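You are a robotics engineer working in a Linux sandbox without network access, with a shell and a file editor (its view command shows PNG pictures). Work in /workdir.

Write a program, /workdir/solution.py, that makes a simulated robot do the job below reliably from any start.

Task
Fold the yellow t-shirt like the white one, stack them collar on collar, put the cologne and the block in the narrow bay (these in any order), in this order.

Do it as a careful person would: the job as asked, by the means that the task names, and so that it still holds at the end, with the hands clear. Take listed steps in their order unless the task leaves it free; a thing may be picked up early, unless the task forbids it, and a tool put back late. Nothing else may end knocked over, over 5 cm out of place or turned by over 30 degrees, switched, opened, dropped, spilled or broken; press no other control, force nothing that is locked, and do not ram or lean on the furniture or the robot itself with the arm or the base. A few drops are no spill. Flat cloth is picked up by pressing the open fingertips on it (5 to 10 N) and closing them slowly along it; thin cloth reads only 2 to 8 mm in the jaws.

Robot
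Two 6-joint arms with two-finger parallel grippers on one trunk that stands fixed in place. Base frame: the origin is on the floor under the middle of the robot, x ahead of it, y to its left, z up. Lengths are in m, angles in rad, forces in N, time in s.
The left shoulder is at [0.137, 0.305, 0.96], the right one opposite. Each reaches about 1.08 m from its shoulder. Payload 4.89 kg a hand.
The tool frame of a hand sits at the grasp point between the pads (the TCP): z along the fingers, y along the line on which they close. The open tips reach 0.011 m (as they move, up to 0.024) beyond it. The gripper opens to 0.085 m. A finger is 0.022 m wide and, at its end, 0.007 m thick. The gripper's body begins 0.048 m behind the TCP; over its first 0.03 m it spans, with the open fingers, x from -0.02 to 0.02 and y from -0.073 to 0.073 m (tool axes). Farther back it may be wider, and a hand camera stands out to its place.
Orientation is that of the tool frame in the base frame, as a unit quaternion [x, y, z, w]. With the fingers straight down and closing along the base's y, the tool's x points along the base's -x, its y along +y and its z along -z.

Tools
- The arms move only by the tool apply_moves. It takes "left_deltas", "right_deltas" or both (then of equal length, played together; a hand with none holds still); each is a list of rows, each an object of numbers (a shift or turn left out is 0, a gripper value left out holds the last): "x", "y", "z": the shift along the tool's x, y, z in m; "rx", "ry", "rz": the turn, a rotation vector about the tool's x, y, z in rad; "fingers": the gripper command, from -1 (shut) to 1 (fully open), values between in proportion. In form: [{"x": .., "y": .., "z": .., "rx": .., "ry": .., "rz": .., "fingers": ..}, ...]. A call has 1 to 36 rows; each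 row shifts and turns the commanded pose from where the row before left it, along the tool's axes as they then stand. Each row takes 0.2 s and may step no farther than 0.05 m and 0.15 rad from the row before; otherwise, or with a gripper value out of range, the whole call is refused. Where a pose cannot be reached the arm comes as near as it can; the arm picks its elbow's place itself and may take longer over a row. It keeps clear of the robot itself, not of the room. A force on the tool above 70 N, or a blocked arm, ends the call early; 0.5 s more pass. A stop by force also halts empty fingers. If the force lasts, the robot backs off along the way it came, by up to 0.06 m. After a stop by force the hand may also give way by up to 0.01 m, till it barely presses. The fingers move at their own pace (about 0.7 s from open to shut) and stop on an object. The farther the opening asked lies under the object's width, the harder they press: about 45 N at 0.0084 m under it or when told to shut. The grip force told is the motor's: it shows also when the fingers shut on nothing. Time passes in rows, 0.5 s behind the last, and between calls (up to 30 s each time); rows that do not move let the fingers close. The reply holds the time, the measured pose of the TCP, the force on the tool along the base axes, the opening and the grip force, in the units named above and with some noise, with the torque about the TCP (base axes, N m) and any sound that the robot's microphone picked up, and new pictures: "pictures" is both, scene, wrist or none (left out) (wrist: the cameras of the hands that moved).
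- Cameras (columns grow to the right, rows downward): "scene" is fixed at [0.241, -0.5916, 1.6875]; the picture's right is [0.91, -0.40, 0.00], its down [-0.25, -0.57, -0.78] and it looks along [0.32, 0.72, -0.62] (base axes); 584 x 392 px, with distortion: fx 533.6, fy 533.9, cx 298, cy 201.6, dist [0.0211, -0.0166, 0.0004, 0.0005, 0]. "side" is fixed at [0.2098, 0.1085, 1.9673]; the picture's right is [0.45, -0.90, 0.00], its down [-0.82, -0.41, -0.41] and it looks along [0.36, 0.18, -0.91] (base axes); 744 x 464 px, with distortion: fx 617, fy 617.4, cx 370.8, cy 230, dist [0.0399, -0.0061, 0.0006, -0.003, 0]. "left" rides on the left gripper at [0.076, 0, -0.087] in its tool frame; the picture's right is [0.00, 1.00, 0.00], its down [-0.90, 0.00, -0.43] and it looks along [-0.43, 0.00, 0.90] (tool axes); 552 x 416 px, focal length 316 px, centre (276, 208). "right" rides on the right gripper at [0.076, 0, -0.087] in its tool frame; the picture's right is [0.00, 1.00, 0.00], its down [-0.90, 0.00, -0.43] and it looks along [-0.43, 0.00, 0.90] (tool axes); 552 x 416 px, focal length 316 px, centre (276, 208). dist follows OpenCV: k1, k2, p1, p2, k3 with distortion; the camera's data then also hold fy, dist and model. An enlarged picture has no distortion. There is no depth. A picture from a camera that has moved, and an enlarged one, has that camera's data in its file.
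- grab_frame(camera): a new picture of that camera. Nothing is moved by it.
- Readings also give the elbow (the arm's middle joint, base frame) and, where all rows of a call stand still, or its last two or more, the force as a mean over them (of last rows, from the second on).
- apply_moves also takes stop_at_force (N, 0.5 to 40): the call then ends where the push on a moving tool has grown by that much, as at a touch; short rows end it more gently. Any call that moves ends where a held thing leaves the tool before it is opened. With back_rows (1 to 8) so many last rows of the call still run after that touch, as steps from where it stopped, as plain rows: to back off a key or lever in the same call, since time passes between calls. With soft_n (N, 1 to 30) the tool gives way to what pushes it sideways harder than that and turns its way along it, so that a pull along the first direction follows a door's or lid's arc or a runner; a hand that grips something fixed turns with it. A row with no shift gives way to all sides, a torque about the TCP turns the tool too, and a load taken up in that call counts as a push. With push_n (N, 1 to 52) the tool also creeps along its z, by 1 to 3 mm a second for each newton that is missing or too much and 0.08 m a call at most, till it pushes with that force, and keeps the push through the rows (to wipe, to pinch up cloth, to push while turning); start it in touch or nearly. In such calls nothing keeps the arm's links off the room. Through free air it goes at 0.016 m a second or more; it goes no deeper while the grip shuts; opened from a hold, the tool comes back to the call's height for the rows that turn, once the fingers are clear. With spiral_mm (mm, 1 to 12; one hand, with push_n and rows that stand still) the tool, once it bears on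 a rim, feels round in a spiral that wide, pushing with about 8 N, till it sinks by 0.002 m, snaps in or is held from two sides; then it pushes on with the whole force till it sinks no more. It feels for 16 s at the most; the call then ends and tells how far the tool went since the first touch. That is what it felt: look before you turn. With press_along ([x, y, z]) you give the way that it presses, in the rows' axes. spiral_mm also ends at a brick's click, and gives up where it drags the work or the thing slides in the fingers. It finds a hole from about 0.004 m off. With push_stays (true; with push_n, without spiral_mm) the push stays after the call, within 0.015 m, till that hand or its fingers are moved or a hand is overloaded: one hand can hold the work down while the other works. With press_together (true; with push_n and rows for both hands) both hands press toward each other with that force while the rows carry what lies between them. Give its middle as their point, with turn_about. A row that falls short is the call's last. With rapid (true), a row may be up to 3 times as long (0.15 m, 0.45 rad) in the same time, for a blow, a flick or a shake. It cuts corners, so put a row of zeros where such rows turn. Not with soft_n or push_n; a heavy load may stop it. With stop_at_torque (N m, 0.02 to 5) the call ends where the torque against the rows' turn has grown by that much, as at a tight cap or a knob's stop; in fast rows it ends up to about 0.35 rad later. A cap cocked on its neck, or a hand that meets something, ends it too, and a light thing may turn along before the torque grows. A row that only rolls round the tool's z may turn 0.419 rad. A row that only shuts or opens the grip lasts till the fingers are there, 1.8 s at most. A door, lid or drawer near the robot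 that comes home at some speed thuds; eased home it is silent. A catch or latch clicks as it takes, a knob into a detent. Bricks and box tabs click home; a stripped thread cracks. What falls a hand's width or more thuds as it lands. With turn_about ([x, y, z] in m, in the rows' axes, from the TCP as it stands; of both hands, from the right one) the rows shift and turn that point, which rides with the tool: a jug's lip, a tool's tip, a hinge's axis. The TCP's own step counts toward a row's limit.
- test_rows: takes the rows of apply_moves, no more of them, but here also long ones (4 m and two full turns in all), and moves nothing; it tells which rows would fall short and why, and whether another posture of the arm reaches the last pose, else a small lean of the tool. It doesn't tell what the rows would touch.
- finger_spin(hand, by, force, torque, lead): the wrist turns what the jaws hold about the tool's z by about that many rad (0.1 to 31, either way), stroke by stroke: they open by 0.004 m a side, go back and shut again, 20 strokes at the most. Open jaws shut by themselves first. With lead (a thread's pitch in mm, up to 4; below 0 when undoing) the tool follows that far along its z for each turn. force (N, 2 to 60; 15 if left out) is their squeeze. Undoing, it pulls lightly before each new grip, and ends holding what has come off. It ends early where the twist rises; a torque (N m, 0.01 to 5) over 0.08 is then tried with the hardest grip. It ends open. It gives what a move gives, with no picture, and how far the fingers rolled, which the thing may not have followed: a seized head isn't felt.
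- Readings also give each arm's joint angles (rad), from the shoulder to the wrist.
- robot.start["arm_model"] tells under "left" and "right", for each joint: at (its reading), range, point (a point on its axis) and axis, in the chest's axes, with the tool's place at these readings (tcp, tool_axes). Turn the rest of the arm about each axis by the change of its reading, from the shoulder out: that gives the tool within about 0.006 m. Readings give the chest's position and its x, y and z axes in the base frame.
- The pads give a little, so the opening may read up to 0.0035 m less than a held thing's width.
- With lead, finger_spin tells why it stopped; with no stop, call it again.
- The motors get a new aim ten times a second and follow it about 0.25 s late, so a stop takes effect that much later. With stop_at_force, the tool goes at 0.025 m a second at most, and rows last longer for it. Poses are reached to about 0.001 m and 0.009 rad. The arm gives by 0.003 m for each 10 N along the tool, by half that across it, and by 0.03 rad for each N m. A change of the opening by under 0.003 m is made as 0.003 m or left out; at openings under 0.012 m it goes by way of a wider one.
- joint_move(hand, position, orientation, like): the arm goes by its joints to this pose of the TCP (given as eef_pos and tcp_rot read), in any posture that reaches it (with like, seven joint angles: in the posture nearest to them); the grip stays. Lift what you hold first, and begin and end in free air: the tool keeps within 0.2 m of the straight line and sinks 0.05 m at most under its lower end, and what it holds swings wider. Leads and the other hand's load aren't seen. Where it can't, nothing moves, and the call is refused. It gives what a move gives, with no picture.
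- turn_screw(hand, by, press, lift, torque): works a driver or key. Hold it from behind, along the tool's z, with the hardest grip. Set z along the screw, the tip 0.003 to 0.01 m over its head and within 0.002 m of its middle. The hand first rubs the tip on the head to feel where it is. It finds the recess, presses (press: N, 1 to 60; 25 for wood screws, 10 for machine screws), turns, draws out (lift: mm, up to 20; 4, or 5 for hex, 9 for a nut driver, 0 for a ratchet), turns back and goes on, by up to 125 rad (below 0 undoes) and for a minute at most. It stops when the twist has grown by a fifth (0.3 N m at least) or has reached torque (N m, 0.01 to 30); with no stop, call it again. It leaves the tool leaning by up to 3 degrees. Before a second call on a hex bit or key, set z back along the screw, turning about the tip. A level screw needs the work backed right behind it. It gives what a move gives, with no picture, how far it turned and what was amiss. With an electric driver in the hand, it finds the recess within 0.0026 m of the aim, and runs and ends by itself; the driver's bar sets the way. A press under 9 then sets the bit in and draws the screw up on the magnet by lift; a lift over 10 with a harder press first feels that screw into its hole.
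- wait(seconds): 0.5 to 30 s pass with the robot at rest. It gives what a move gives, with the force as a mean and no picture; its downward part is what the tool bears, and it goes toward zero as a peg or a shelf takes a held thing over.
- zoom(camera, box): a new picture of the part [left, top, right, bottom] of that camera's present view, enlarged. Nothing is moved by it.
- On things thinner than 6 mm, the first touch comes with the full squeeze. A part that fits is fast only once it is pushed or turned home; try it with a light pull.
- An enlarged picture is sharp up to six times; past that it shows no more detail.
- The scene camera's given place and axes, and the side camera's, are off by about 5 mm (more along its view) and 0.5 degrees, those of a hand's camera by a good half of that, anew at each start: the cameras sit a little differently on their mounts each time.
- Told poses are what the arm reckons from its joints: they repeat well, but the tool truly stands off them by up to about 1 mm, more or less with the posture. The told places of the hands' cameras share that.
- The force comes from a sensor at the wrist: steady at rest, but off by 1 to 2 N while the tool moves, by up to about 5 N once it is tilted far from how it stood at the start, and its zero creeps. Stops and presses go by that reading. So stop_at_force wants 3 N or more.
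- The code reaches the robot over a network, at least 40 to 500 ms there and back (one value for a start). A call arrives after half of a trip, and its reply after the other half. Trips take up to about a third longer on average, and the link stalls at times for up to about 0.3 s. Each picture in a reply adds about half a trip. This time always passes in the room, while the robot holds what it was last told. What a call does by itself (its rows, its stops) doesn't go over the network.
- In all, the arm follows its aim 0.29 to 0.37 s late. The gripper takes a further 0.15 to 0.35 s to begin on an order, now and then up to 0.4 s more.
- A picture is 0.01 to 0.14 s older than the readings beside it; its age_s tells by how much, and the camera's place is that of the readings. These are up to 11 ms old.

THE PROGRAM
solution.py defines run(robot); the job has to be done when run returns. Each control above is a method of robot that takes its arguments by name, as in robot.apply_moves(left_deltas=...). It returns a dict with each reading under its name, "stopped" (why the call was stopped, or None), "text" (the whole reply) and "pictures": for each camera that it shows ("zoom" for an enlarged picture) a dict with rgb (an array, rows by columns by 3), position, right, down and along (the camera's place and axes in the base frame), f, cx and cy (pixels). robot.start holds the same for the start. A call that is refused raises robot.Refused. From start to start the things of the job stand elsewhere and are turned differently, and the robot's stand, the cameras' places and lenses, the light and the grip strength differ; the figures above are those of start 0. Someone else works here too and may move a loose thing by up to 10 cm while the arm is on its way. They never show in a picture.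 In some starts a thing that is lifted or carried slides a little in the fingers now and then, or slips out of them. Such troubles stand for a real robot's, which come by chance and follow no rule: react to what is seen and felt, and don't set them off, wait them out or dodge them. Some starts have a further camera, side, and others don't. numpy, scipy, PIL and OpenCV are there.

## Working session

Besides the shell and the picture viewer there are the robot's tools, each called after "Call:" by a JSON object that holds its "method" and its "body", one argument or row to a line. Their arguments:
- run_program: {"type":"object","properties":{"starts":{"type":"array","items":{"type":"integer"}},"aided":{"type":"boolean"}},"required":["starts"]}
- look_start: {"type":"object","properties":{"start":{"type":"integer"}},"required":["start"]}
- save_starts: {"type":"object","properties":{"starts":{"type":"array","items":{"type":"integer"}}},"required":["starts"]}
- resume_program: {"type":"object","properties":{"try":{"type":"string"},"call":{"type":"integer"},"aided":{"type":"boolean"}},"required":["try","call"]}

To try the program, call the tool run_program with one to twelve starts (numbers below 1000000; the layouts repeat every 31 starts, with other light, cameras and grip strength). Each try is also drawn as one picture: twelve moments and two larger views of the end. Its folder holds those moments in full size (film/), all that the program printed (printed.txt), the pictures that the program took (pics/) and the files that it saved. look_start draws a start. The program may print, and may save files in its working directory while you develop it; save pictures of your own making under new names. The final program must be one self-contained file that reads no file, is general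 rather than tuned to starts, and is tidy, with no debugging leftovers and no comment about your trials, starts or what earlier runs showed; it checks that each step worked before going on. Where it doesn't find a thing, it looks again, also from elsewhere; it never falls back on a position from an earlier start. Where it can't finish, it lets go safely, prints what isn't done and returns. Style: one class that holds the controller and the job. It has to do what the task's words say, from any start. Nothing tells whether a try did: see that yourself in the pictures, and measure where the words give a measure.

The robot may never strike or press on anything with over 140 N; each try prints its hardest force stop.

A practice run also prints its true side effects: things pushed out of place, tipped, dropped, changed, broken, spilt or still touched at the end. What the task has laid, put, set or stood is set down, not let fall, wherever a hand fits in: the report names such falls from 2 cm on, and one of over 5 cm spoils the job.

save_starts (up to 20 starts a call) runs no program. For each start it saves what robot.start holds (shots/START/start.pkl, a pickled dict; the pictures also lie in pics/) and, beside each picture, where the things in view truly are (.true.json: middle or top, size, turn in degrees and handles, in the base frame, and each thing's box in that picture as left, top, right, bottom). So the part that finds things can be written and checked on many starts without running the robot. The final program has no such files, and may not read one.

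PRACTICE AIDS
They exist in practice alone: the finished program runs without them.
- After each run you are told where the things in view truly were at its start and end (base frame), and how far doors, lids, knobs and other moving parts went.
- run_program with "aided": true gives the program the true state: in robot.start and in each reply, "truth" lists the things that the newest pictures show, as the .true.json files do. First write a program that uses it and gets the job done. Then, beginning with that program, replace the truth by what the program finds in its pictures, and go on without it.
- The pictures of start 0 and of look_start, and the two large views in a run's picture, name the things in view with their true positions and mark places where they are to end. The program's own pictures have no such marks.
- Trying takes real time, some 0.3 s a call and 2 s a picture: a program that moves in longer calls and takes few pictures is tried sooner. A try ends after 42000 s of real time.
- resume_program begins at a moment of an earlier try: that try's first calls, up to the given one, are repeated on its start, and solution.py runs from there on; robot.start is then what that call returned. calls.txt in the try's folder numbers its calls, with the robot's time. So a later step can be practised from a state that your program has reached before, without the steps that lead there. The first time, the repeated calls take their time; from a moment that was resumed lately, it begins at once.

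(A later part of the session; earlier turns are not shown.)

```bash
cd /workdir; cat src/b_see.py
```

```text
    # ---------------------------------------------------------------- pictures

    @staticmethod
    def project(picture, points):
        """Pixel places of points in the base frame."""
        offset = np.asarray(points, float) - picture['position']
        depth = np.maximum(offset @ picture['along'], 1e-3)
        x, y = offset @ picture['right'] / depth, offset @ picture['down'] / depth
        if picture.get('dist') is not None:
            k1, k2, p1, p2, k3 = picture['dist']
            r2 = np.minimum(x * x + y * y, 1.0)
            gain = 1 + k1 * r2 + k2 * r2 ** 2 + k3 * r2 ** 3
            x, y = (x * gain + 2 * p1 * x * y + p2 * (r2 + 2 * x * x),
                    y * gain + p1 * (r2 + 2 * y * y) + 2 * p2 * x * y)
        pixels = np.stack([picture['cx'] + picture['f'] * x, picture['cy'] + picture.get('fy', picture['f']) * y], -1)
        return np.clip(pixels, -1e4, 1e4)

    @staticmethod
    def ray(picture, pixels):
        pixels = np.asarray(pixels, float)
        x, y = (pixels[..., 0] - picture['cx']) / picture['f'], (pixels[..., 1] - picture['cy']) / picture['f']
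        return unit(x[..., None] * picture['right'] + y[..., None] * picture['down'] + picture['along'])

    def unproject(self, picture, pixels, z):
        """Where the rays through pixels meet the level z."""
        ray = self.ray(picture, pixels)
        return (picture['position'] + ray * ((z - picture['position'][2]) / np.minimum(ray[..., 2:], -0.05)))[..., :2]

    def prepare(self, picture, camera):
        """Add to a picture the mask of the pixels that the robot does not hide."""
        picture = dict(picture)
        hidden = np.zeros(picture['rgb'].shape[:2], np.uint8)
        for hand in HANDS:
            pose = self.now(hand)
            tcp, turn = self.frame(pose)
            gap = self.width(hand) / 2
            for side in (-1, 1):
                box = [[x, side * y, z] for x, z, ys in ((0.014, 0.026 - 0.15 * gap, (gap - 0.003, gap + 0.012)),
                                                         (0.022, -0.02, (gap - 0.006, gap + 0.03)),
                                                         (0.024, -0.06, (0.0, 0.075)))
                       for y in ys for x in (x, -x)]
                pixels = self.project(picture, tcp + np.array(box) @ turn.T)
                cv2.fillConvexPoly(hidden, cv2.convexHull(pixels.astype(np.int32)), 1)
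            if hand != camera:
                for point in self.body(hand, pose):
                    depth = (point - picture['position']) @ picture['along']
                    if depth > 0.1:
                        centre = tuple(int(v) for v in self.project(picture, point))
                        cv2.circle(hidden, centre, int(picture['f'] * 0.08 / depth), 1, -1)
        picture['free'] = ~morph(hidden, cv2.MORPH_DILATE, max(1, picture['f'] / 70))
        return self.balanced(picture, camera)

    def balanced(self, picture, camera):
        """The picture with its colour cast and its brightness evened out, so that the table is mid grey."""
        if self.table:
            grid = self.grid(self.table['corner'] + self.table['size'] / 2 @ self.table['axes'], 1.4, 0.01)
            rgb, valid = self.rectify(picture, grid, self.z)
            bare = valid & (self.table_margin(grid) > 0.02) & (np.ptp(rgb, axis=-1) < 0.25 * rgb.max(-1))
            if self.tray:
                bare &= self.outside(self.tray, grid) > 0.02
            if bare.sum() > 150:
                self.gains[camera] = 128 / np.median(rgb[bare], 0)
        return dict(picture, rgb=picture['rgb'].astype(np.float32) * np.float32(self.gains.get(camera, 1.0)))

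    def snap(self, camera):
        return self.prepare(self.read(self.robot.grab_frame(camera=camera))['pictures'][camera], camera)

    @staticmethod
    def grid(centre, size, step):
        """Table places of the cells of a square map; seen from above, x runs along its columns."""
        ticks = (np.arange(int(size / step)) + 0.5) * step - size / 2
        return np.stack(np.meshgrid(centre[0] + ticks, centre[1] - ticks), -1)

    @staticmethod
    def place_of(grid, cells):
        step = grid[0, 1, 0] - grid[0, 0, 0]
        return grid[0, 0] + np.asarray(cells, float) * [step, -step]

    @staticmethod
    def cell_of(grid, places):
        step = grid[0, 1, 0] - grid[0, 0, 0]
        return (np.asarray(places) - grid[0, 0]) / [step, -step]

    def rectify(self, picture, grid, z):
        """The picture as a map of the level z, and where it is valid."""
        pixels = self.project(picture, at_height(grid, z)).astype(np.float32)
        colour = cv2.remap(picture['rgb'], pixels, None, cv2.INTER_CUBIC, borderMode=cv2.BORDER_REPLICATE)
        return colour.astype(np.float32), cv2.remap(picture['free'].astype(np.uint8), pixels, None, cv2.INTER_NEAREST) > 0

    @staticmethod
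    def coloured(rgb, colour):
        """Mask of the pixels of one of the job's colours."""
        r, g, b = np.moveaxis(cv2.GaussianBlur(rgb.astype(np.float32), (0, 0), 0.8) + 4, -1, 0)
        if colour == 'yellow':
            return (b < 0.56 * r) & (b < 0.62 * g) & (g > 0.66 * r) & (g < 1.04 * r) & (r > 40)
        if colour == 'red':
            return (g < 0.62 * r) & (b < 0.64 * r) & (b > 0.68 * g) & (r > 45)
        if colour == 'orange':
            return (g < 0.64 * r) & (b < 0.5 * r) & (r > 60)
        if colour == 'teal':
            return (r < 0.78 * g) & (b > 0.82 * g) & (b < 1.25 * g) & (g < 135)
        return (r < 0.77 * b) & (b - g > 0.44 * (g - r) + 1) & (g > 0.68 * b) & (g > r) & (b > 62)

    def blob(self, picture, colour):
        """Pixel at the middle of the largest patch of a colour, or None."""
        patch = largest(morph(self.coloured(picture['rgb'], colour) & picture['free'], cv2.MORPH_OPEN, 2))
        return np.argwhere(patch).mean(0)[::-1] if patch.sum() > 250 else None

    def view_pose(self, hand, target, height, yaw=None):
        """A reachable pose from which the hand camera looks at a table place as steeply as it can."""
        bearing = self.bearing(hand, target)
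        options = np.array([(back, tilt, h) for back in np.arange(-0.04, 0.5, 0.02)
                            for tilt in np.arange(-0.3, 1.1, 0.05) for h in height * np.array([1.0, 0.9, 0.8])])
        back, tilt, h = options.T
        off_axis = np.arctan2(back, h) - tilt - 0.445
        facing = bearing if yaw is None else yaw
        poses = np.zeros((len(options), 7))
        poses[:, 3], poses[:, 4:6], poses[:, 6] = facing, tilt[:, None] * heading(facing), OPEN
        tcp, turn = self.frame(poses)
        poses[:, :3] = at_height(target - back[:, None] * heading(facing), self.z + h) - tcp - turn @ CAMERA
        cost = abs(np.arctan2(back, h)) + 4 * abs(off_axis + 0.16) + 1.5 * (1 - h / height)
        cost[~self.feasible(hand, poses, 0.02) | (self.distance(hand, poses) < 0.3)] = np.inf
        if not np.isfinite(cost.min()):
            raise Failed('no place to look from')
        return poses[cost.argmin()]

    def nearer_hand(self, point):
        return min(HANDS, key=lambda hand: self.distance(hand, point))

    def look(self, target, height=0.5, hand=None):
        hand = hand or self.nearer_hand(target)
        self.travel({hand: self.view_pose(hand, np.asarray(target), height)})
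        return self.snap(hand)

    # ---------------------------------------------------------------- the table and what stands on it

    def on_table(self, points):
        """Coordinates along the table's front edge and from there to the wall."""
        return (np.asarray(points) - self.table['corner']) @ self.table['axes'].T

    def table_margin(self, points):
        inside = self.on_table(points)
        return np.minimum(inside, self.table['size'] - inside).min(-1)

    def fit_table(self, pictures, heap):
        """The rectangle round the heap that best holds the table's colour."""
        step = 0.005
        grid = self.grid(heap, 2.4, step)
        votes, weights = np.zeros(grid.shape[:2]), np.full(grid.shape[:2], 1e-3)
        ring = abs(length(grid - heap) - 0.19) < 0.06
        for picture in pictures:
            rgb, valid = self.rectify(picture, grid, self.z)
            wanted = np.any([self.coloured(rgb, c) for c in ('yellow', 'teal')], 0)
            logs = np.log(cv2.GaussianBlur(rgb, (0, 0), 1.0) + 4)
            tint, light = logs[..., 0] + logs[..., 1] - 2 * logs[..., 2], logs.mean(-1)
            sample = valid & ~morph(wanted, cv2.MORPH_DILATE, 3) & (ring if (ring & valid).sum() > 800 else True)
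            sample &= tint < np.percentile(tint[sample], 30) + 0.06
            like = (abs(tint - np.median(tint[sample])) < 0.11) & (abs(light - np.median(light[sample])) < 0.4)
            weight = valid * (picture['f'] / length(at_height(grid, self.z) - picture['position']) / 500) ** 2
            weight = weight * (4.0 if picture.get('dist') is None else 1.0)
            votes += weight * np.where(like | wanted, 1.0, -1.0)
            weights += weight
        score = (votes / weights - 0.15 * (weights < 2e-3)).astype(np.float32)
        middle = len(score) // 2

        def best_box(angle):
            spin = cv2.getRotationMatrix2D((middle - 0.5, middle - 0.5), -np.degrees(angle), 1)
            turned = cv2.warpAffine(score, spin, score.shape, borderValue=-0.15)
            top, bottom, left, right = middle - 20, middle + 20, middle - 20, middle + 20
            for _ in range(3):
                line = turned[top:bottom].sum(0)
                left, right = middle - 1 - np.cumsum(line[middle - 1::-1]).argmax(), middle + 1 + np.cumsum(line[middle:]).argmax()
                line = turned[:, left:right].sum(1)
                top, bottom = middle - 1 - np.cumsum(line[middle - 1::-1]).argmax(), middle + 1 + np.cumsum(line[middle:]).argmax()
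            return turned[top:bottom, left:right].sum(), angle, (left, right, top, bottom)

        angle = max(best_box(a) for a in np.radians(np.arange(-45, 45, 3)))[1]
        _, angle, (left, right, top, bottom) = max(best_box(a) for a in angle + np.radians(np.arange(-2, 2.1, 0.25)))
        axes = np.array([heading(angle), left_of(heading(angle))])
        size = np.array([right - left, bottom - top]) * step
        centre = heap + np.array([(left + right) / 2 - middle, middle - (top + bottom) / 2]) * step @ axes
        if size[1] > size[0]:
            axes, size = axes[::-1], size[::-1]
        back = axes[1] * np.sign(axes[1] @ centre)
        axes = np.array([-left_of(back), back])
        self.table = dict(corner=centre - size / 2 @ axes, axes=axes, size=size)

    def fit_rectangle(self, grid, mask):
        """Centre, long direction and (length, width) of the smallest rectangle round a mask."""
        corners = self.place_of(grid, cv2.boxPoints(cv2.minAreaRect(np.argwhere(mask)[:, ::-1].astype(np.float32))))
        sides = sorted([corners[1] - corners[0], corners[2] - corners[1]], key=length, reverse=True)
        return dict(centre=corners.mean(0), along=unit(sides[0]), size=length(np.array(sides)))

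    @staticmethod
    def within(box, points):
        """Coordinates of points along and across a rectangle, from its centre."""
        return (np.asarray(points) - box['centre']) @ np.array([box['along'], left_of(box['along'])]).T

    def outside(self, box, points):
        """Distance of points from a rectangle, negative within it."""
        over = abs(self.within(box, points)) - box['size'] / 2
        return length(np.maximum(over, 0)) + np.minimum(over.max(-1), 0)

    def fit_tray(self, picture, near):
        """Find the tray and its narrow bay; false if the picture does not show all of it."""
        grid = self.grid(near, 0.8, 0.001)
        rgb, valid = self.rectify(picture, grid, self.z + TRAY_HEIGHT)
        teal = largest(morph(self.coloured(rgb, 'teal') & valid, cv2.MORPH_OPEN, 4))
        if teal.sum() < 15000:
            return False
        tray = self.fit_rectangle(grid, teal)
        inner = self.outside(tray, grid) < 0
        if (inner & ~valid).sum() > 0.06 * inner.sum() or abs(tray['size'][0] / tray['size'][1] - 1.47) > 0.12:
            self.tray = self.tray or tray
            return False
        along, across = np.moveaxis(self.within(tray, grid), -1, 0)
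        if along[teal].mean() > 0:
            tray['along'], along = -tray['along'], -along
        strip = teal & (abs(across) < 0.4 * tray['size'][1])
        ticks = np.round((along[strip] + tray['size'][0] / 2) * 1000).astype(int).clip(0)
        profile = np.bincount(ticks, rgb[strip].sum(-1)) / np.maximum(np.bincount(ticks), 1)
        ridge = ndimage.gaussian_filter1d(profile, 1) - ndimage.median_filter(profile, 15)
        divider = (60 + ridge[60:100].argmax()) / 1000
        if self.pile:
            self.pile = self.with_tray(self.pile, tray['centre'], angle_of(tray['along']) - angle_of(self.tray['along']))
        self.tray = tray
        self.bay = dict(centre=tray['centre'] + tray['along'] * (divider - tray['size'][0]) / 2,
                        along=left_of(tray['along']), size=np.array([tray['size'][1] - 0.006, divider - 0.004]))
        return True

    def fit_pile(self, picture):
        """Find the folded white shirt in the tray; its direction 'along' points to its collar."""
        grid = self.grid(self.tray['centre'], 0.5, 0.001)
        rgb, valid = self.rectify(picture, grid, self.z + PILE_HEIGHT)
        inner = (self.outside(self.tray, grid) < -0.008) & valid
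        bright = inner & (rgb[..., 0] > 0.88 * rgb[..., 1]) & (rgb[..., 0] > 0.55 * np.percentile(rgb[inner][:, 0], 90))
        shirt = ndimage.binary_fill_holes(largest(morph(bright, cv2.MORPH_OPEN, 3)))
        if shirt.sum() < 20000:
            return False
        pile = self.fit_rectangle(grid, shirt)
        along = self.within(pile, grid[shirt])[:, 0]
        rim = pile['size'][0] / 2 - 0.02
        if (along > rim).sum() > (along < -rim).sum():
            pile['along'] = -pile['along']
        self.pile = dict(pile, size=pile['size'] + 0.008)     # its rounded rim is too dark to be seen
        return True

    def silhouette(self, picture, base, rings, axis=UP, count=16, yaw=0.0):
        """Outline in a picture of a solid that is given by its rings (radius, distance from the base)."""
        sideways = np.eye(3)[:2] if axis[2] else np.array([np.cross(axis, UP), UP])
        rim = heading(yaw + (np.arange(count) + 0.5) * 2 * np.pi / count) @ sideways
        points = np.concatenate([base + distance * axis + radius * rim for radius, distance in rings])
        return cv2.convexHull(self.project(picture, points).astype(np.float32))

    @staticmethod
    def overlap(one, other):
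        """The share of two convex outlines that they have in common."""
        common = cv2.intersectConvexConvex(one, other)[0]
        return common / max(cv2.contourArea(one) + cv2.contourArea(other) - common, 1e-6)

    def match_outline(self, pixels, model, place, yaws):
        """(quality, place, yaw) for which a model's outline best matches that of some pixels."""
        hull, fits = cv2.convexHull(pixels.astype(np.float32)), []
        for start in at_height(np.tile(place, (len(yaws), 1)), yaws):
            simplex = start + np.vstack([np.zeros(3), np.diag([0.006, 0.006, 0.25])])
            fits.append(optimize.minimize(lambda v: -self.overlap(hull, model(v[:2], v[2])), start, method='Nelder-Mead',
                                          options=dict(initial_simplex=simplex, xatol=3e-3, fatol=2e-3)))
        fit = min(fits, key=lambda fit: fit.fun)
        return -fit.fun, fit.x[:2], fit.x[2]

    def fit_block(self, picture, pixels, z):
        """The cube that best explains red pixels."""
        rings = [((BLOCK_SIDE - 0.002) / 2 ** 0.5, height) for height in (0.001, BLOCK_SIDE)]
        quality, place, yaw = self.match_outline(
            pixels, lambda place, yaw: self.silhouette(picture, at_height(place, z), rings, UP, 4, yaw),
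            self.unproject(picture, pixels.mean(0), z + 0.028), [0.0, 0.52, 1.05])
        return dict(quality=quality, place=place, yaw=yaw, lying=False)

    def bottle_match(self, picture, pixels, base, axis):
        """How well a bottle that is placed so explains blue pixels; where its label may be, either will do."""
        expected = np.zeros(picture['free'].shape, np.uint8)
        parts = [([(BOTTLE_RADIUS, 0.002), (BOTTLE_RADIUS, LABEL[0])], 2), ([(BOTTLE_RADIUS, height) for height in LABEL], 1),
                 ([(BOTTLE_RADIUS, LABEL[1]), *BOTTLE[1:]], 2), (CAP, 0)]
        for rings, kind in parts[::1 if axis @ (picture['position'] - base) > BOTTLE_MIDDLE else -1]:
            cv2.fillConvexPoly(expected, np.round(self.silhouette(picture, base, rings, axis) * 16).astype(np.int32), kind, shift=4)
        found = expected[pixels[:, 1], pixels[:, 0]]
        return (found == 2).sum() / (((expected == 2) & picture['free']).sum() + (found == 0).sum() + 1)

    def fit_standing(self, picture, pixels, z):
        """The place of the standing bottle that best explains blue pixels."""
        place = self.unproject(picture, pixels.mean(0), z + 0.05)
        for _ in range(3):
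            anchor = self.project(picture, at_height(place, z + 0.06))
            half = int(0.075 * picture['f'] / length(at_height(place, z + 0.06) - picture['position']))
            origin = np.round(anchor) - half
            weights = np.zeros((2 * half + 1,) * 2, np.float32)
            for rings, weight in ((BOTTLE, 1.4), (BOTTLE[1:], 2.0), (CAP, 0.0)):
                outline = self.silhouette(picture, at_height(place, z), rings) - origin
                cv2.fillConvexPoly(weights, np.round(outline * 16).astype(np.int32), weight, shift=4)
            blue = np.zeros_like(weights)
            inside = (pixels - origin)[(abs(pixels - origin - half) <= half).all(1)].astype(int)
            blue[inside[:, 1], inside[:, 0]] = 1
            score = cv2.GaussianBlur(cv2.filter2D(blue, -1, weights, borderType=cv2.BORDER_CONSTANT), (0, 0), 1.0)
            shift = np.array(np.unravel_index(score.argmax(), score.shape))[::-1] - half
            place = self.unproject(picture, anchor + shift, z + 0.06)
        return place

    def fit_cologne(self, picture, pixels, z):
        """The bottle, standing or lying, that best explains blue pixels; a lying one's yaw points to the cap."""
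        def lying(place, yaw):
            return at_height(place - BOTTLE_MIDDLE * heading(yaw), z + BOTTLE_RADIUS), at_height(heading(yaw), 0.0)

        def outline(place, yaw):
            base, axis = lying(place, yaw)
            return self.silhouette(picture, base, BOTTLE, axis)

        place = self.fit_standing(picture, pixels, z)
        fits = [dict(quality=self.bottle_match(picture, pixels, at_height(place, z), UP), place=place, yaw=0.0, lying=False)]
        places = self.unproject(picture, pixels, z + BOTTLE_RADIUS)
        along = angle_of(np.linalg.eigh(np.cov(places.T))[1][:, 1])
        for guess in (along, along + np.pi):
            _, place, yaw = self.match_outline(pixels, outline, places.mean(0), [guess])
            fits.append(dict(quality=self.bottle_match(picture, pixels, *lying(place, yaw)), place=place, yaw=yaw, lying=True))
        return max(fits, key=lambda fit: fit['quality'])

    def fit_thing(self, name, picture):
        """Place and turn of the block or the cologne if a picture shows it well, else None."""
        mask = self.coloured(picture['rgb'], 'red' if name == 'block' else 'blue') & picture['free']
        scale = picture['f'] / (picture['position'][2] - self.z)
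        mask = morph(mask, cv2.MORPH_OPEN, scale * 0.0008)
        count, labels = cv2.connectedComponents(morph(mask, cv2.MORPH_DILATE, scale * (0.012 if name == 'block' else 0.03)).astype(np.uint8))
        labels[~mask] = 0
        fits = []
        for label in 1 + np.argsort(-np.bincount(labels.ravel(), minlength=count)[1:])[:6]:
            pixels = np.argwhere(labels == label)[:, ::-1]
            if not (0.008 * scale) ** 2 < len(pixels) < (0.12 * scale) ** 2:
                continue
            place = self.unproject(picture, pixels.mean(0), self.z + 0.03)
            whole = (pixels.min(0) > 1).all() and (pixels.max(0) < np.array(mask.shape[::-1]) - 2).all()
            in_tray = self.outside(self.tray, place) < 0
            solid = len(pixels) > 0.93 * cv2.contourArea(cv2.convexHull(pixels.astype(np.float32)))
            printed = name == 'block' and (solid or self.outside(self.pile, place) < -0.01)
            if whole and not printed and (in_tray or self.table_margin(place) > -0.02):
                z = self.z + TRAY_FLOOR * in_tray
                fits.append((self.fit_block if name == 'block' else self.fit_cologne)(picture, pixels, z))
        return max((fit for fit in fits if fit['quality'] > (0.62 if name == 'block' else 0.45)), key=lambda fit: fit['quality'], default=None)
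```

```bash
cd /workdir; cat src/c_things.py
```

```text
    # ---------------------------------------------------------------- survey

    def survey(self):
        """Find the table, its height, the tray and the loose things."""
        pictures = [self.prepare(picture, camera) for camera, picture in self.state['pictures'].items()]
        heap = self.unproject(*self.search('yellow', pictures), self.z + 0.025)
        tray = self.unproject(*self.search('teal', pictures), self.z + 0.015)
        close = self.look(heap)
        pixel = self.blob(close, 'yellow')
        if pixel is None:
            raise Failed('the yellow t-shirt is not where it seemed to be')
        self.shirt_at = self.unproject(close, pixel, self.z + 0.025)
        pictures += [close, self.look(tray, 0.45), self.snap('scene')]
        self.fit_table(pictures, self.shirt_at)
        self.fit_tray(pictures[-2], tray)
        self.feel_table(pictures[-3:-1])
        self.find_tray(tray, pictures[-2])
        far_end = self.shirt_at + 0.25 * unit(self.shirt_at - self.tray['centre'])
        pictures.append(self.look(far_end, 0.5))
        self.fit_table(pictures, self.shirt_at)
        self.tray_home = self.tray_aside = self.tray
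        for name in ('cologne', 'block'):
            self.find_thing(name, [pictures[-1], self.balanced(close, None)])

    def search(self, colour, pictures):
        """A picture that shows a colour and the pixel; the hands look around if the fixed cameras do not."""
        for picture in pictures:
            if picture.get('dist') is not None and self.blob(picture, colour) is not None:
                return picture, self.blob(picture, colour)
        for bearing in (0.0, 0.5, -0.5):
            for hand in HANDS:
                picture = self.look(self.arms[hand]['base'][:2] + 0.75 * heading(bearing), 0.5, hand)
                if self.blob(picture, colour) is not None:
                    return picture, self.blob(picture, colour)
        raise Failed('nothing %s in sight' % colour)

    def feel_table(self, pictures):
        """Take the table's height by touching a bare place of it."""
        grid = self.grid(self.shirt_at, 1.2, 0.005)
        bare = np.zeros(grid.shape[:2], bool)
        for picture in pictures:
            rgb, valid = self.rectify(picture, grid, self.z)
            plain = np.ptp(rgb, axis=-1) < 0.2 * rgb.max(-1)
            bare |= morph(valid & plain & (self.table_margin(grid) > 0), cv2.MORPH_ERODE, 8)
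        room = ndimage.distance_transform_edt(bare) * 0.005 + 0.04
        if self.tray:
            room = np.minimum(room, self.outside(self.tray, grid))
        reach = np.minimum(*(self.distance(hand, grid) for hand in HANDS))
        worth = np.where(bare & (self.on_table(grid)[..., 1] < self.table['size'][1] - 0.2), np.minimum(room, 0.12), -1)
        spot = grid[np.unravel_index((worth - np.maximum(reach - 0.85, 0) - 0.01 * reach).argmax(), worth.shape)]
        hand = self.nearer_hand(spot)
        above = self.pose(hand, at_height(spot, self.z + 0.12), self.bearing(hand, spot), opening=0.0)
        self.travel({hand: self.within_reach(hand, above)})
        if not self.touch_down(hand, 0.24):
            raise Failed('the table was not felt')
        self.z = self.now(hand)[2] + 0.0003 * self.state[hand + '_force'][2]
        self.note('the table is %.3f m high' % self.z)

    def find_tray(self, near, picture=None, covered=False):
        """Measure tray, bay and white shirt, looking again from other places until a picture shows them well."""
        for height, shift in ((0.45, 0.0), (0.52, 0.0), (0.5, 0.08), (0.5, -0.08), (0.42, 0.0)):
            picture = picture or self.look(near + shift * self.table['axes'][1], height)
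            if self.fit_tray(picture, near) and (covered or self.fit_pile(picture)):
                return picture
            near, picture = self.tray['centre'] if self.tray else near, None
        raise Failed('the tray with the white t-shirt was not found')

    def find_thing(self, name, pictures=()):
        """Locate the block or the cologne, looking along all of the table if need be."""
        places = [self.things[name]['place']] if name in self.things else []
        places += [self.table['corner'] + self.table['size'] * [u, v] @ self.table['axes']
                   for v in (0.35, 0.7) for u in (0.6, 0.85, 0.35, 0.1)]
        pictures = list(pictures)
        while pictures or places:
            thing = self.fit_thing(name, pictures.pop(0) if pictures else self.look(places.pop(0), 0.45))
            if thing and thing['lying']:
                thing = self.fit_thing(name, self.look(thing['place'], 0.3))
            if thing:
                self.things[name] = thing
                return
        raise Failed('the %s was not found' % name)

    def notice_things(self, picture):
        """Look again for a loose thing that a picture shows in a new place; true if there was one."""
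        moved = False
        for name, known in self.things.items():
            thing = self.fit_thing(name, picture)
            if thing and thing['quality'] > 0.75 and length(thing['place'] - known['place']) > 0.03:
                self.note('the %s has been moved' % name)
                self.find_thing(name, [picture])
                moved = True
        return moved

    # ---------------------------------------------------------------- the cologne and the block

    @staticmethod
    def bulk(name, thing):
        """Radius and height of the room that a loose thing takes."""
        if thing['lying']:
            return 0.055, 2 * BOTTLE_RADIUS + 0.015
        return 0.028, BLOCK_SIDE if name == 'block' else BOTTLE_HEIGHT

    def clearance(self, poses, ignore=None):
        """Least distance of fingers, knuckles and camera from the tray's walls, the shirts in it and the loose things."""
        tcp, turn = self.frame(poses)
        finger = [(0.011, 0.008, 0.022), (0.011, 0.012, 0.005), (0.011, 0.016, -0.012), (0.02, 0.034, -0.05)]
        jaws = np.array([[edge * x, side * y, z] for side in (-1, 1) for edge in (-1, 1) for x, y, z in finger])
        jaws = jaws + poses[..., 6, None, None] / 2 * np.sign(jaws) * [0, 1, 0]
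        rest = [[0, 0, TIP], [0.045, 0, -0.15], [0.045, 0, -0.22]] + [CAMERA + [0.02, y, 0.015] for y in (-0.025, 0.025)]
        points = np.concatenate([jaws, np.broadcast_to(rest, jaws.shape[:-2] + (len(rest), 3))], -2)
        points = tcp[..., None, :] + np.einsum('...ij,...kj->...ki', turn, points)
        places, height = points[..., :2], points[..., 2] - self.z
        walls = np.minimum(abs(self.outside(self.tray, places) + 0.002), abs(self.outside(self.bay, places) - 0.002)) - 0.002
        gaps = [np.maximum(walls, height - TRAY_HEIGHT)]
        if ignore:
            gaps.append(np.maximum(self.outside(self.pile, places), height - STACK_HEIGHT))
        for name, thing in self.things.items():
            if name != ignore:
                offsets, axis = places - thing['place'], heading(thing['yaw']) * thing['lying']
                offsets -= np.clip(offsets @ axis, -0.035, 0.035)[..., None] * axis
                gaps.append(np.maximum(length(offsets) - 0.028, height - self.bulk(name, thing)[1]))
        return np.min(gaps, axis=(0, -1))

    def upright_poses(self, hand, place, z, yaws, tilts, opening):
        """All combinations of yaws and tilts at one place."""
        middle = self.neutral(hand, place)
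        yaws, tilts = np.meshgrid(middle + wrap(np.asarray(yaws) - middle), tilts, indexing='ij')
        poses = np.zeros(yaws.shape + (7,))
        poses[..., :3], poses[..., 3], poses[..., 6] = at_height(place, z), yaws, opening
        poses[..., 4:6] = tilts[..., None] * heading(yaws)
        return poses

    def from_shirt(self, places):
        """Distance of places from the yellow shirt, negative within it."""
        sides = spatial.ConvexHull(self.shirt_outline).equations
        return (places @ sides[:, :2].T + sides[:, 2]).max(-1)

    def ways_to_take(self, name, purpose):
        """Ways to grip a thing and to set it down: yaws, tilts and fingertip height for each of the two."""
        thing, tilts = self.things[name], np.arange(-1.0, 0.66, 0.05)
        any_yaw = angle_of(self.tray['along']) + np.radians(np.arange(0, 360, 10))
        if name == 'block':
            return [((thing['yaw'] + np.arange(4) * np.pi / 2, tilts, 0.013), (any_yaw, tilts, 0.013))]
        if not thing['lying']:
            return [((any_yaw, tilts, 0.03), (any_yaw, tilts, 0.03))]
        leans, ends = np.arange(0.5, 1.06, 0.05), ((1, thing['yaw'] + np.pi), (-1, thing['yaw']))
        if purpose == 'upright':
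            return [(([yaw], sign * leans, 0.012), (any_yaw, sign * (leans - np.pi / 2), BOTTLE_MIDDLE)) for sign, yaw in ends]
        return [(([yaw], tilts, 0.008), (any_yaw, tilts, 0.008)) for _, yaw in ends if purpose == 'aside']

    def plan_carry(self, name, goal, purpose='aside', hands=HANDS):
        """The cheapest grip and set-down for taking a thing 'aside', into the 'bay' or 'upright'; None if there is none."""
        size, in_bay = BLOCK_SIDE if name == 'block' else 2 * BOTTLE_RADIUS, purpose == 'bay'

        def costs(hand, poses):
            room = self.clearance(poses, name)
            good = self.feasible(hand, poses) & self.feasible(hand, poses + 0.06 * np.eye(7)[2]) & (room > 0.002)
            good[good] = self.passes_idle(hand, poses[good])
            cost = 0.08 * abs(poses[..., 3] - self.neutral(hand, poses)) + 0.5 * length(poses[..., 4:6])
            return np.where(good, cost + 25 * np.maximum(0.025 - room, 0), np.inf)

        plans = []
        for hand in hands:
            for (yaws, tilts, z), (end_yaws, end_tilts, end_z) in self.ways_to_take(name, purpose):
                grips = self.upright_poses(hand, self.things[name]['place'], self.z + z, yaws, tilts, size + 0.024)
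                downs = self.upright_poses(hand, goal, self.z + end_z + in_bay * TRAY_FLOOR, end_yaws, end_tilts, size + 0.012)
                tips = grips[..., None, :2] + left_of(heading(grips[..., None, 3])) * (size / 2 + 0.018) * [[1], [-1]]
                pick = costs(hand, grips) + 25 * np.clip(0.025 - self.from_shirt(tips).min(-1), 0, 0.03)
                askew = in_bay * abs(heading(downs[..., 3]) @ self.bay['along'])
                put = costs(hand, downs) + np.where(askew < 0.55, askew, np.inf)
                total = pick[:, None] + put + 0.05 * abs(grips[:, None, :, 3] - downs[..., 3])
                for i, k, tilt in zip(*np.unravel_index(np.argsort(total, axis=None)[:120:4], total.shape)):
                    grip, down = grips[i, tilt], downs[k, tilt]
                    if np.isfinite(total[i, k, tilt]) and self.feasible(hand, self.carried(grip, down, 12) + 0.02 * np.eye(7)[2], -0.5).all():
                        plans.append(dict(cost=total[i, k, tilt], hand=hand, size=size, grip=grip, down=down))
                        break
        return min(plans, key=lambda plan: plan['cost'], default=None)

    @staticmethod
    def carried(grip, down, count):
        """Poses between a grip and a set-down; the tilt stays one about the jaws' line."""
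        poses = np.linspace(grip, down, count)
        poses[:, 4:6] = np.linspace(*(pose[4:6] @ heading(pose[3]) for pose in (grip, down)), count)[:, None] * heading(poses[:, 3])
        return poses

    def approach(self, name, goal, purpose):
        """Bring a hand over a thing and see that the thing is still there; the plan for carrying it, or None."""
        for _ in range(3):
            plan, before = self.plan_carry(name, goal, purpose), self.things[name]
            if plan is None:
                break
            hand = plan['hand']
            above = self.within_reach(hand, self.shifted(plan['grip'], z=self.z + self.bulk(name, before)[1] + 0.045, opening=OPEN))
            if not self.travel({hand: above}):
                break
            thing = self.fit_thing(name, self.snap(hand))
            if thing and thing['lying'] == before['lying'] and length(thing['place'] - before['place']) < 0.02:
                self.things[name] = before if thing['lying'] else thing
                return self.plan_carry(name, goal, purpose, [hand]) or plan
            self.find_thing(name)
            if self.things[name]['lying'] != before['lying']:
                break
            if length(self.things[name]['place'] - before['place']) < 0.01 and self.travel({hand: above}):
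                return self.plan_carry(name, goal, purpose, [hand])
        return None

    def carry(self, name, goal, purpose='aside'):
        """Pick up the block or the cologne, set it down at the goal and see where it has come to be."""
        plan = self.approach(name, goal, purpose)
        if plan is None:
            return
        hand, grip, size = plan['hand'], plan['grip'], plan['size']
        shut = size - 0.012

        def held():
            return size - 0.006 < self.width(hand) < size + 0.005

        self.move({hand: [self.within_reach(hand, self.shifted(grip, z=self.now(hand)[2] - 0.015))]})
        if not self.move({hand: [self.shifted(grip, [0, 0, 0.05]), grip]}, stop_at_force=9):
            self.move({hand: [self.shifted(grip, opening=shut)]}, rest=4)
            way = [self.shifted(pose, opening=shut) for pose in self.carry_route(name, plan, purpose)]
            if held() and not self.move({hand: way}, speed=0.11) and held():
                self.move({hand: [self.shifted(plan['down'], [0, 0, -0.016], opening=shut)]}, speed=0.05, stop_at_force=4)
            elif held():
                self.touch_down(hand, 0.12, 4.0)
            self.things[name]['place'] = self.now(hand)[:2]
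        self.let_go(hand, size + 0.012)
        self.find_thing(name)

    def rise_over(self, name, places):
        """How high a carried thing has to be at places: just off the bare table, higher over what lies on it."""
        extra = 0.03 * self.things[name]['lying']
        rise = np.where(self.outside(self.tray, places) < 0.06 + extra, TRAY_HEIGHT + 0.014, 0.013)
        rise[np.minimum(self.from_shirt(places), self.outside(self.pile, places)) < 0.027 + extra] = 0.1
        for other, thing in self.things.items():
            if other != name:
                radius, top = self.bulk(other, thing)
                rise = np.where(length(places - thing['place']) < radius + 0.05 + extra, np.maximum(rise, top + 0.02), rise)
        return rise

    def carry_route(self, name, plan, purpose):
        """Poses for a carried thing along a short way that keeps low and off the table's edges."""
        hand, grip, down = plan['hand'], plan['grip'], plan['down']
        bends = self.grid((grip[:2] + down[:2]) / 2, 0.901, 0.06).reshape(-1, 1, 2)
        parts = np.linspace(0, 1, 14)[:, None]
        ways = np.concatenate([grip[:2] + parts * (bends - grip[:2]), bends + parts[1:] * (down[:2] - bends)], 1)
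        steps, reach, deep = length(np.diff(ways, axis=1)), self.distance(hand, ways), self.on_table(ways)[..., 1]
        risk = 1 + 40 * self.rise_over(name, ways) + 60 * np.maximum(0.11 - self.table_margin(ways), 0)
        risk += 300 * np.maximum(np.maximum(reach - max(*reach[0, [0, -1]], 0.9), min(*reach[0, [0, -1]], 0.4) - reach), 0)
        risk += 300 * np.maximum(deep - max(*deep[0, [0, -1]], self.table['size'][1] - 0.15), 0)
        best = (steps * risk[:, 1:]).sum(1).argmin()
        run = np.append(0, np.cumsum(steps[best]))
        poses = self.carried(grip, down, int(run[-1] / 0.02) + 6)
        poses[:, :2] = np.column_stack([np.interp(np.linspace(0, run[-1], len(poses)), run, ways[best, :, k]) for k in (0, 1)])
        rise = ndimage.maximum_filter1d(self.rise_over(name, poses[:, :2]), 3) + 0.01 * (purpose == 'upright')
        poses[:, 2] = max(grip[2], down[2] - 0.002) + rise
        return [*poses, self.shifted(down, [0, 0, 0.015])]

    def let_go(self, hand, opening):
        """Open the jaws, then lift the hand clear."""
        pose = self.shifted(self.now(hand), opening=max(opening, self.width(hand)))
        self.move({hand: [pose]}, rest=3)
        self.move({hand: [self.shifted(pose, [0, 0, 0.04]), self.within_reach(hand, self.shifted(pose, z=self.z + 0.15))]})

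    def free_spots(self, name):
        """Bare places of the table where a thing may be put, their room, and their distance from a hand that reaches the bay."""
        spots = self.grid(self.table['corner'] + self.table['size'] / 2 @ self.table['axes'], 1.4, 0.02).reshape(-1, 2)
        room = np.min([self.table_margin(spots) + 0.01, self.from_shirt(spots) - 0.015]
                      + [self.outside(tray, spots) for tray in (self.tray, self.tray_home, self.tray_aside)]
                      + [length(spots - thing['place']) - 0.055 for other, thing in self.things.items() if other != name], 0)
        reach = np.min([self.distance(hand, spots) for hand in HANDS if self.distance(hand, self.tray_home['centre']) < 1.0], 0)
        good = (room > 0.055 + 0.015 * self.things[name]['lying']) & (abs(reach - 0.66) < 0.31)
        return spots[good], room[good], reach[good]

    def carry_to_best(self, name, spots, worth, purpose='aside'):
        """Take a thing to the worthiest spot that can be reached, easily if possible; false if there is none."""
        tried = []
        for spot in spots[np.argsort(-worth)[:120:3]]:
            plan = self.plan_carry(name, spot, purpose)
            if plan:
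                tried.append((plan['cost'] + 0.02 * len(tried), len(tried), spot))
                if plan['cost'] < 2.0:
                    break
        if tried:
            self.note('moving the %s aside' % name if purpose == 'aside' else 'standing the %s up' % name)
            self.carry(name, min(tried)[2], purpose)
        return bool(tried)

    def park(self, name, busy):
        """Put a thing far from busy places, unless it is there already."""
        for attempt in range(4):
            thing, (spots, _, _) = self.things[name], self.free_spots(name)
            if not len(spots):
                return
            room = np.minimum(self.room_from(busy, spots), 0.2)
            worth = room - 0.06 * length(spots - thing['place']) - 0.6 * (name == 'cologne') * np.maximum(0.1 - self.table_margin(spots), 0)
            enough = self.room_from(busy, thing['place'][None])[0] > min(0.15, room[worth.argmax()] - 0.025 - 0.02 * attempt)
            if enough and length(spots - thing['place']).min() < 0.03 or not self.carry_to_best(name, spots, worth):
                return

    @staticmethod
    def room_from(busy, places):
        """Distance of places from busy ones; each group of those comes with an allowance."""
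        return np.min([length(places[:, None] - points).min(1) + allowance for points, allowance in busy], 0)

    def park_things(self, busy):
        for name in sorted(self.things, key=lambda name: -length(self.things[name]['place'] - self.shirt_at)):
            self.park(name, busy)

    def clear_work_area(self):
        """Move the cologne and the block to where neither the shirt, the hands nor the tray will touch them."""
        busy = [(self.shirt_outline[::4], 0.0), (np.linspace(self.shirt_at, self.pile['centre'], 6), 0.0)]
        with self.without_things():
            for hold, side in ((SHOULDER_HOLD, 1), (SHOULDER_HOLD, -1), (HALF_HOLD, None)):
                plan = self.plan_lay(hold, side)
                busy += [(plan['cover'], 0.0)] + [(point + back * unit(self.arms[hand]['base'][:2] - point), 0.0)
                                                  for back in (0.1, 0.2) for hand in HANDS for point in [np.array(plan[hand])]]
            stands = self.stacking_stands()
        if stands:
            stand = stands[max(stands, key=lambda order: -order * plan['along'] @ self.baseline)]
            busy.append((self.swept_by_tray(stand['centre'], stand['turn']), 0.07))
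        self.park_things(busy)

    @contextlib.contextmanager
    def without_things(self):
        """Plan as if the cologne and the block were not there."""
        known, self.things = self.things, {}
        try:
            yield
        finally:
            self.things = known

    def in_bay(self, name):
        return self.outside(self.bay, self.things[name]['place']) < -0.012

    def put_in_bay(self, name):
        """Stand the cologne or the block in the bay, by way of an easier place if need be."""
        self.find_thing(name)
        for _ in range(8):
            thing = self.things[name]
            if self.in_bay(name) and not thing['lying']:
                break
            self.find_tray(self.tray['centre'], covered=True)
            goals = self.bay['centre'] + np.array([0.05, -0.05, 0.07, -0.07, 0.03, -0.03])[:, None] * self.bay['along']
            for other in set(self.things) - {name}:
                goals = goals[length(goals - self.things[other]['place']) > self.bulk(other, self.things[other])[0] + 0.05]
            plans = [(plan['cost'] + 0.02 * i, i) for i, goal in enumerate(goals) for plan in [self.plan_carry(name, goal, 'bay')] if plan]
            spots, room, reach = self.free_spots(name)
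            worth = (np.minimum(np.minimum(room, self.table['size'][1] - 0.11 - self.on_table(spots)[:, 1]), 0.16)
                     - 0.3 * abs(reach - 0.66) - 0.1 * length(spots - thing['place']))
            if plans:
                self.note('putting the %s into the bay' % name)
                self.carry(name, goals[min(plans)[1]], 'bay')
            elif not (thing['lying'] and self.carry_to_best(name, spots, worth, 'upright') or self.carry_to_best(name, spots, worth)):
                break

    def fill_bay(self):
        """Put both things into the bay; the second round sees that they are there, and mends it if they are not."""
        for name in 2 * ('cologne', 'block'):
            with contextlib.suppress(Failed):
                self.put_in_bay(name)
```

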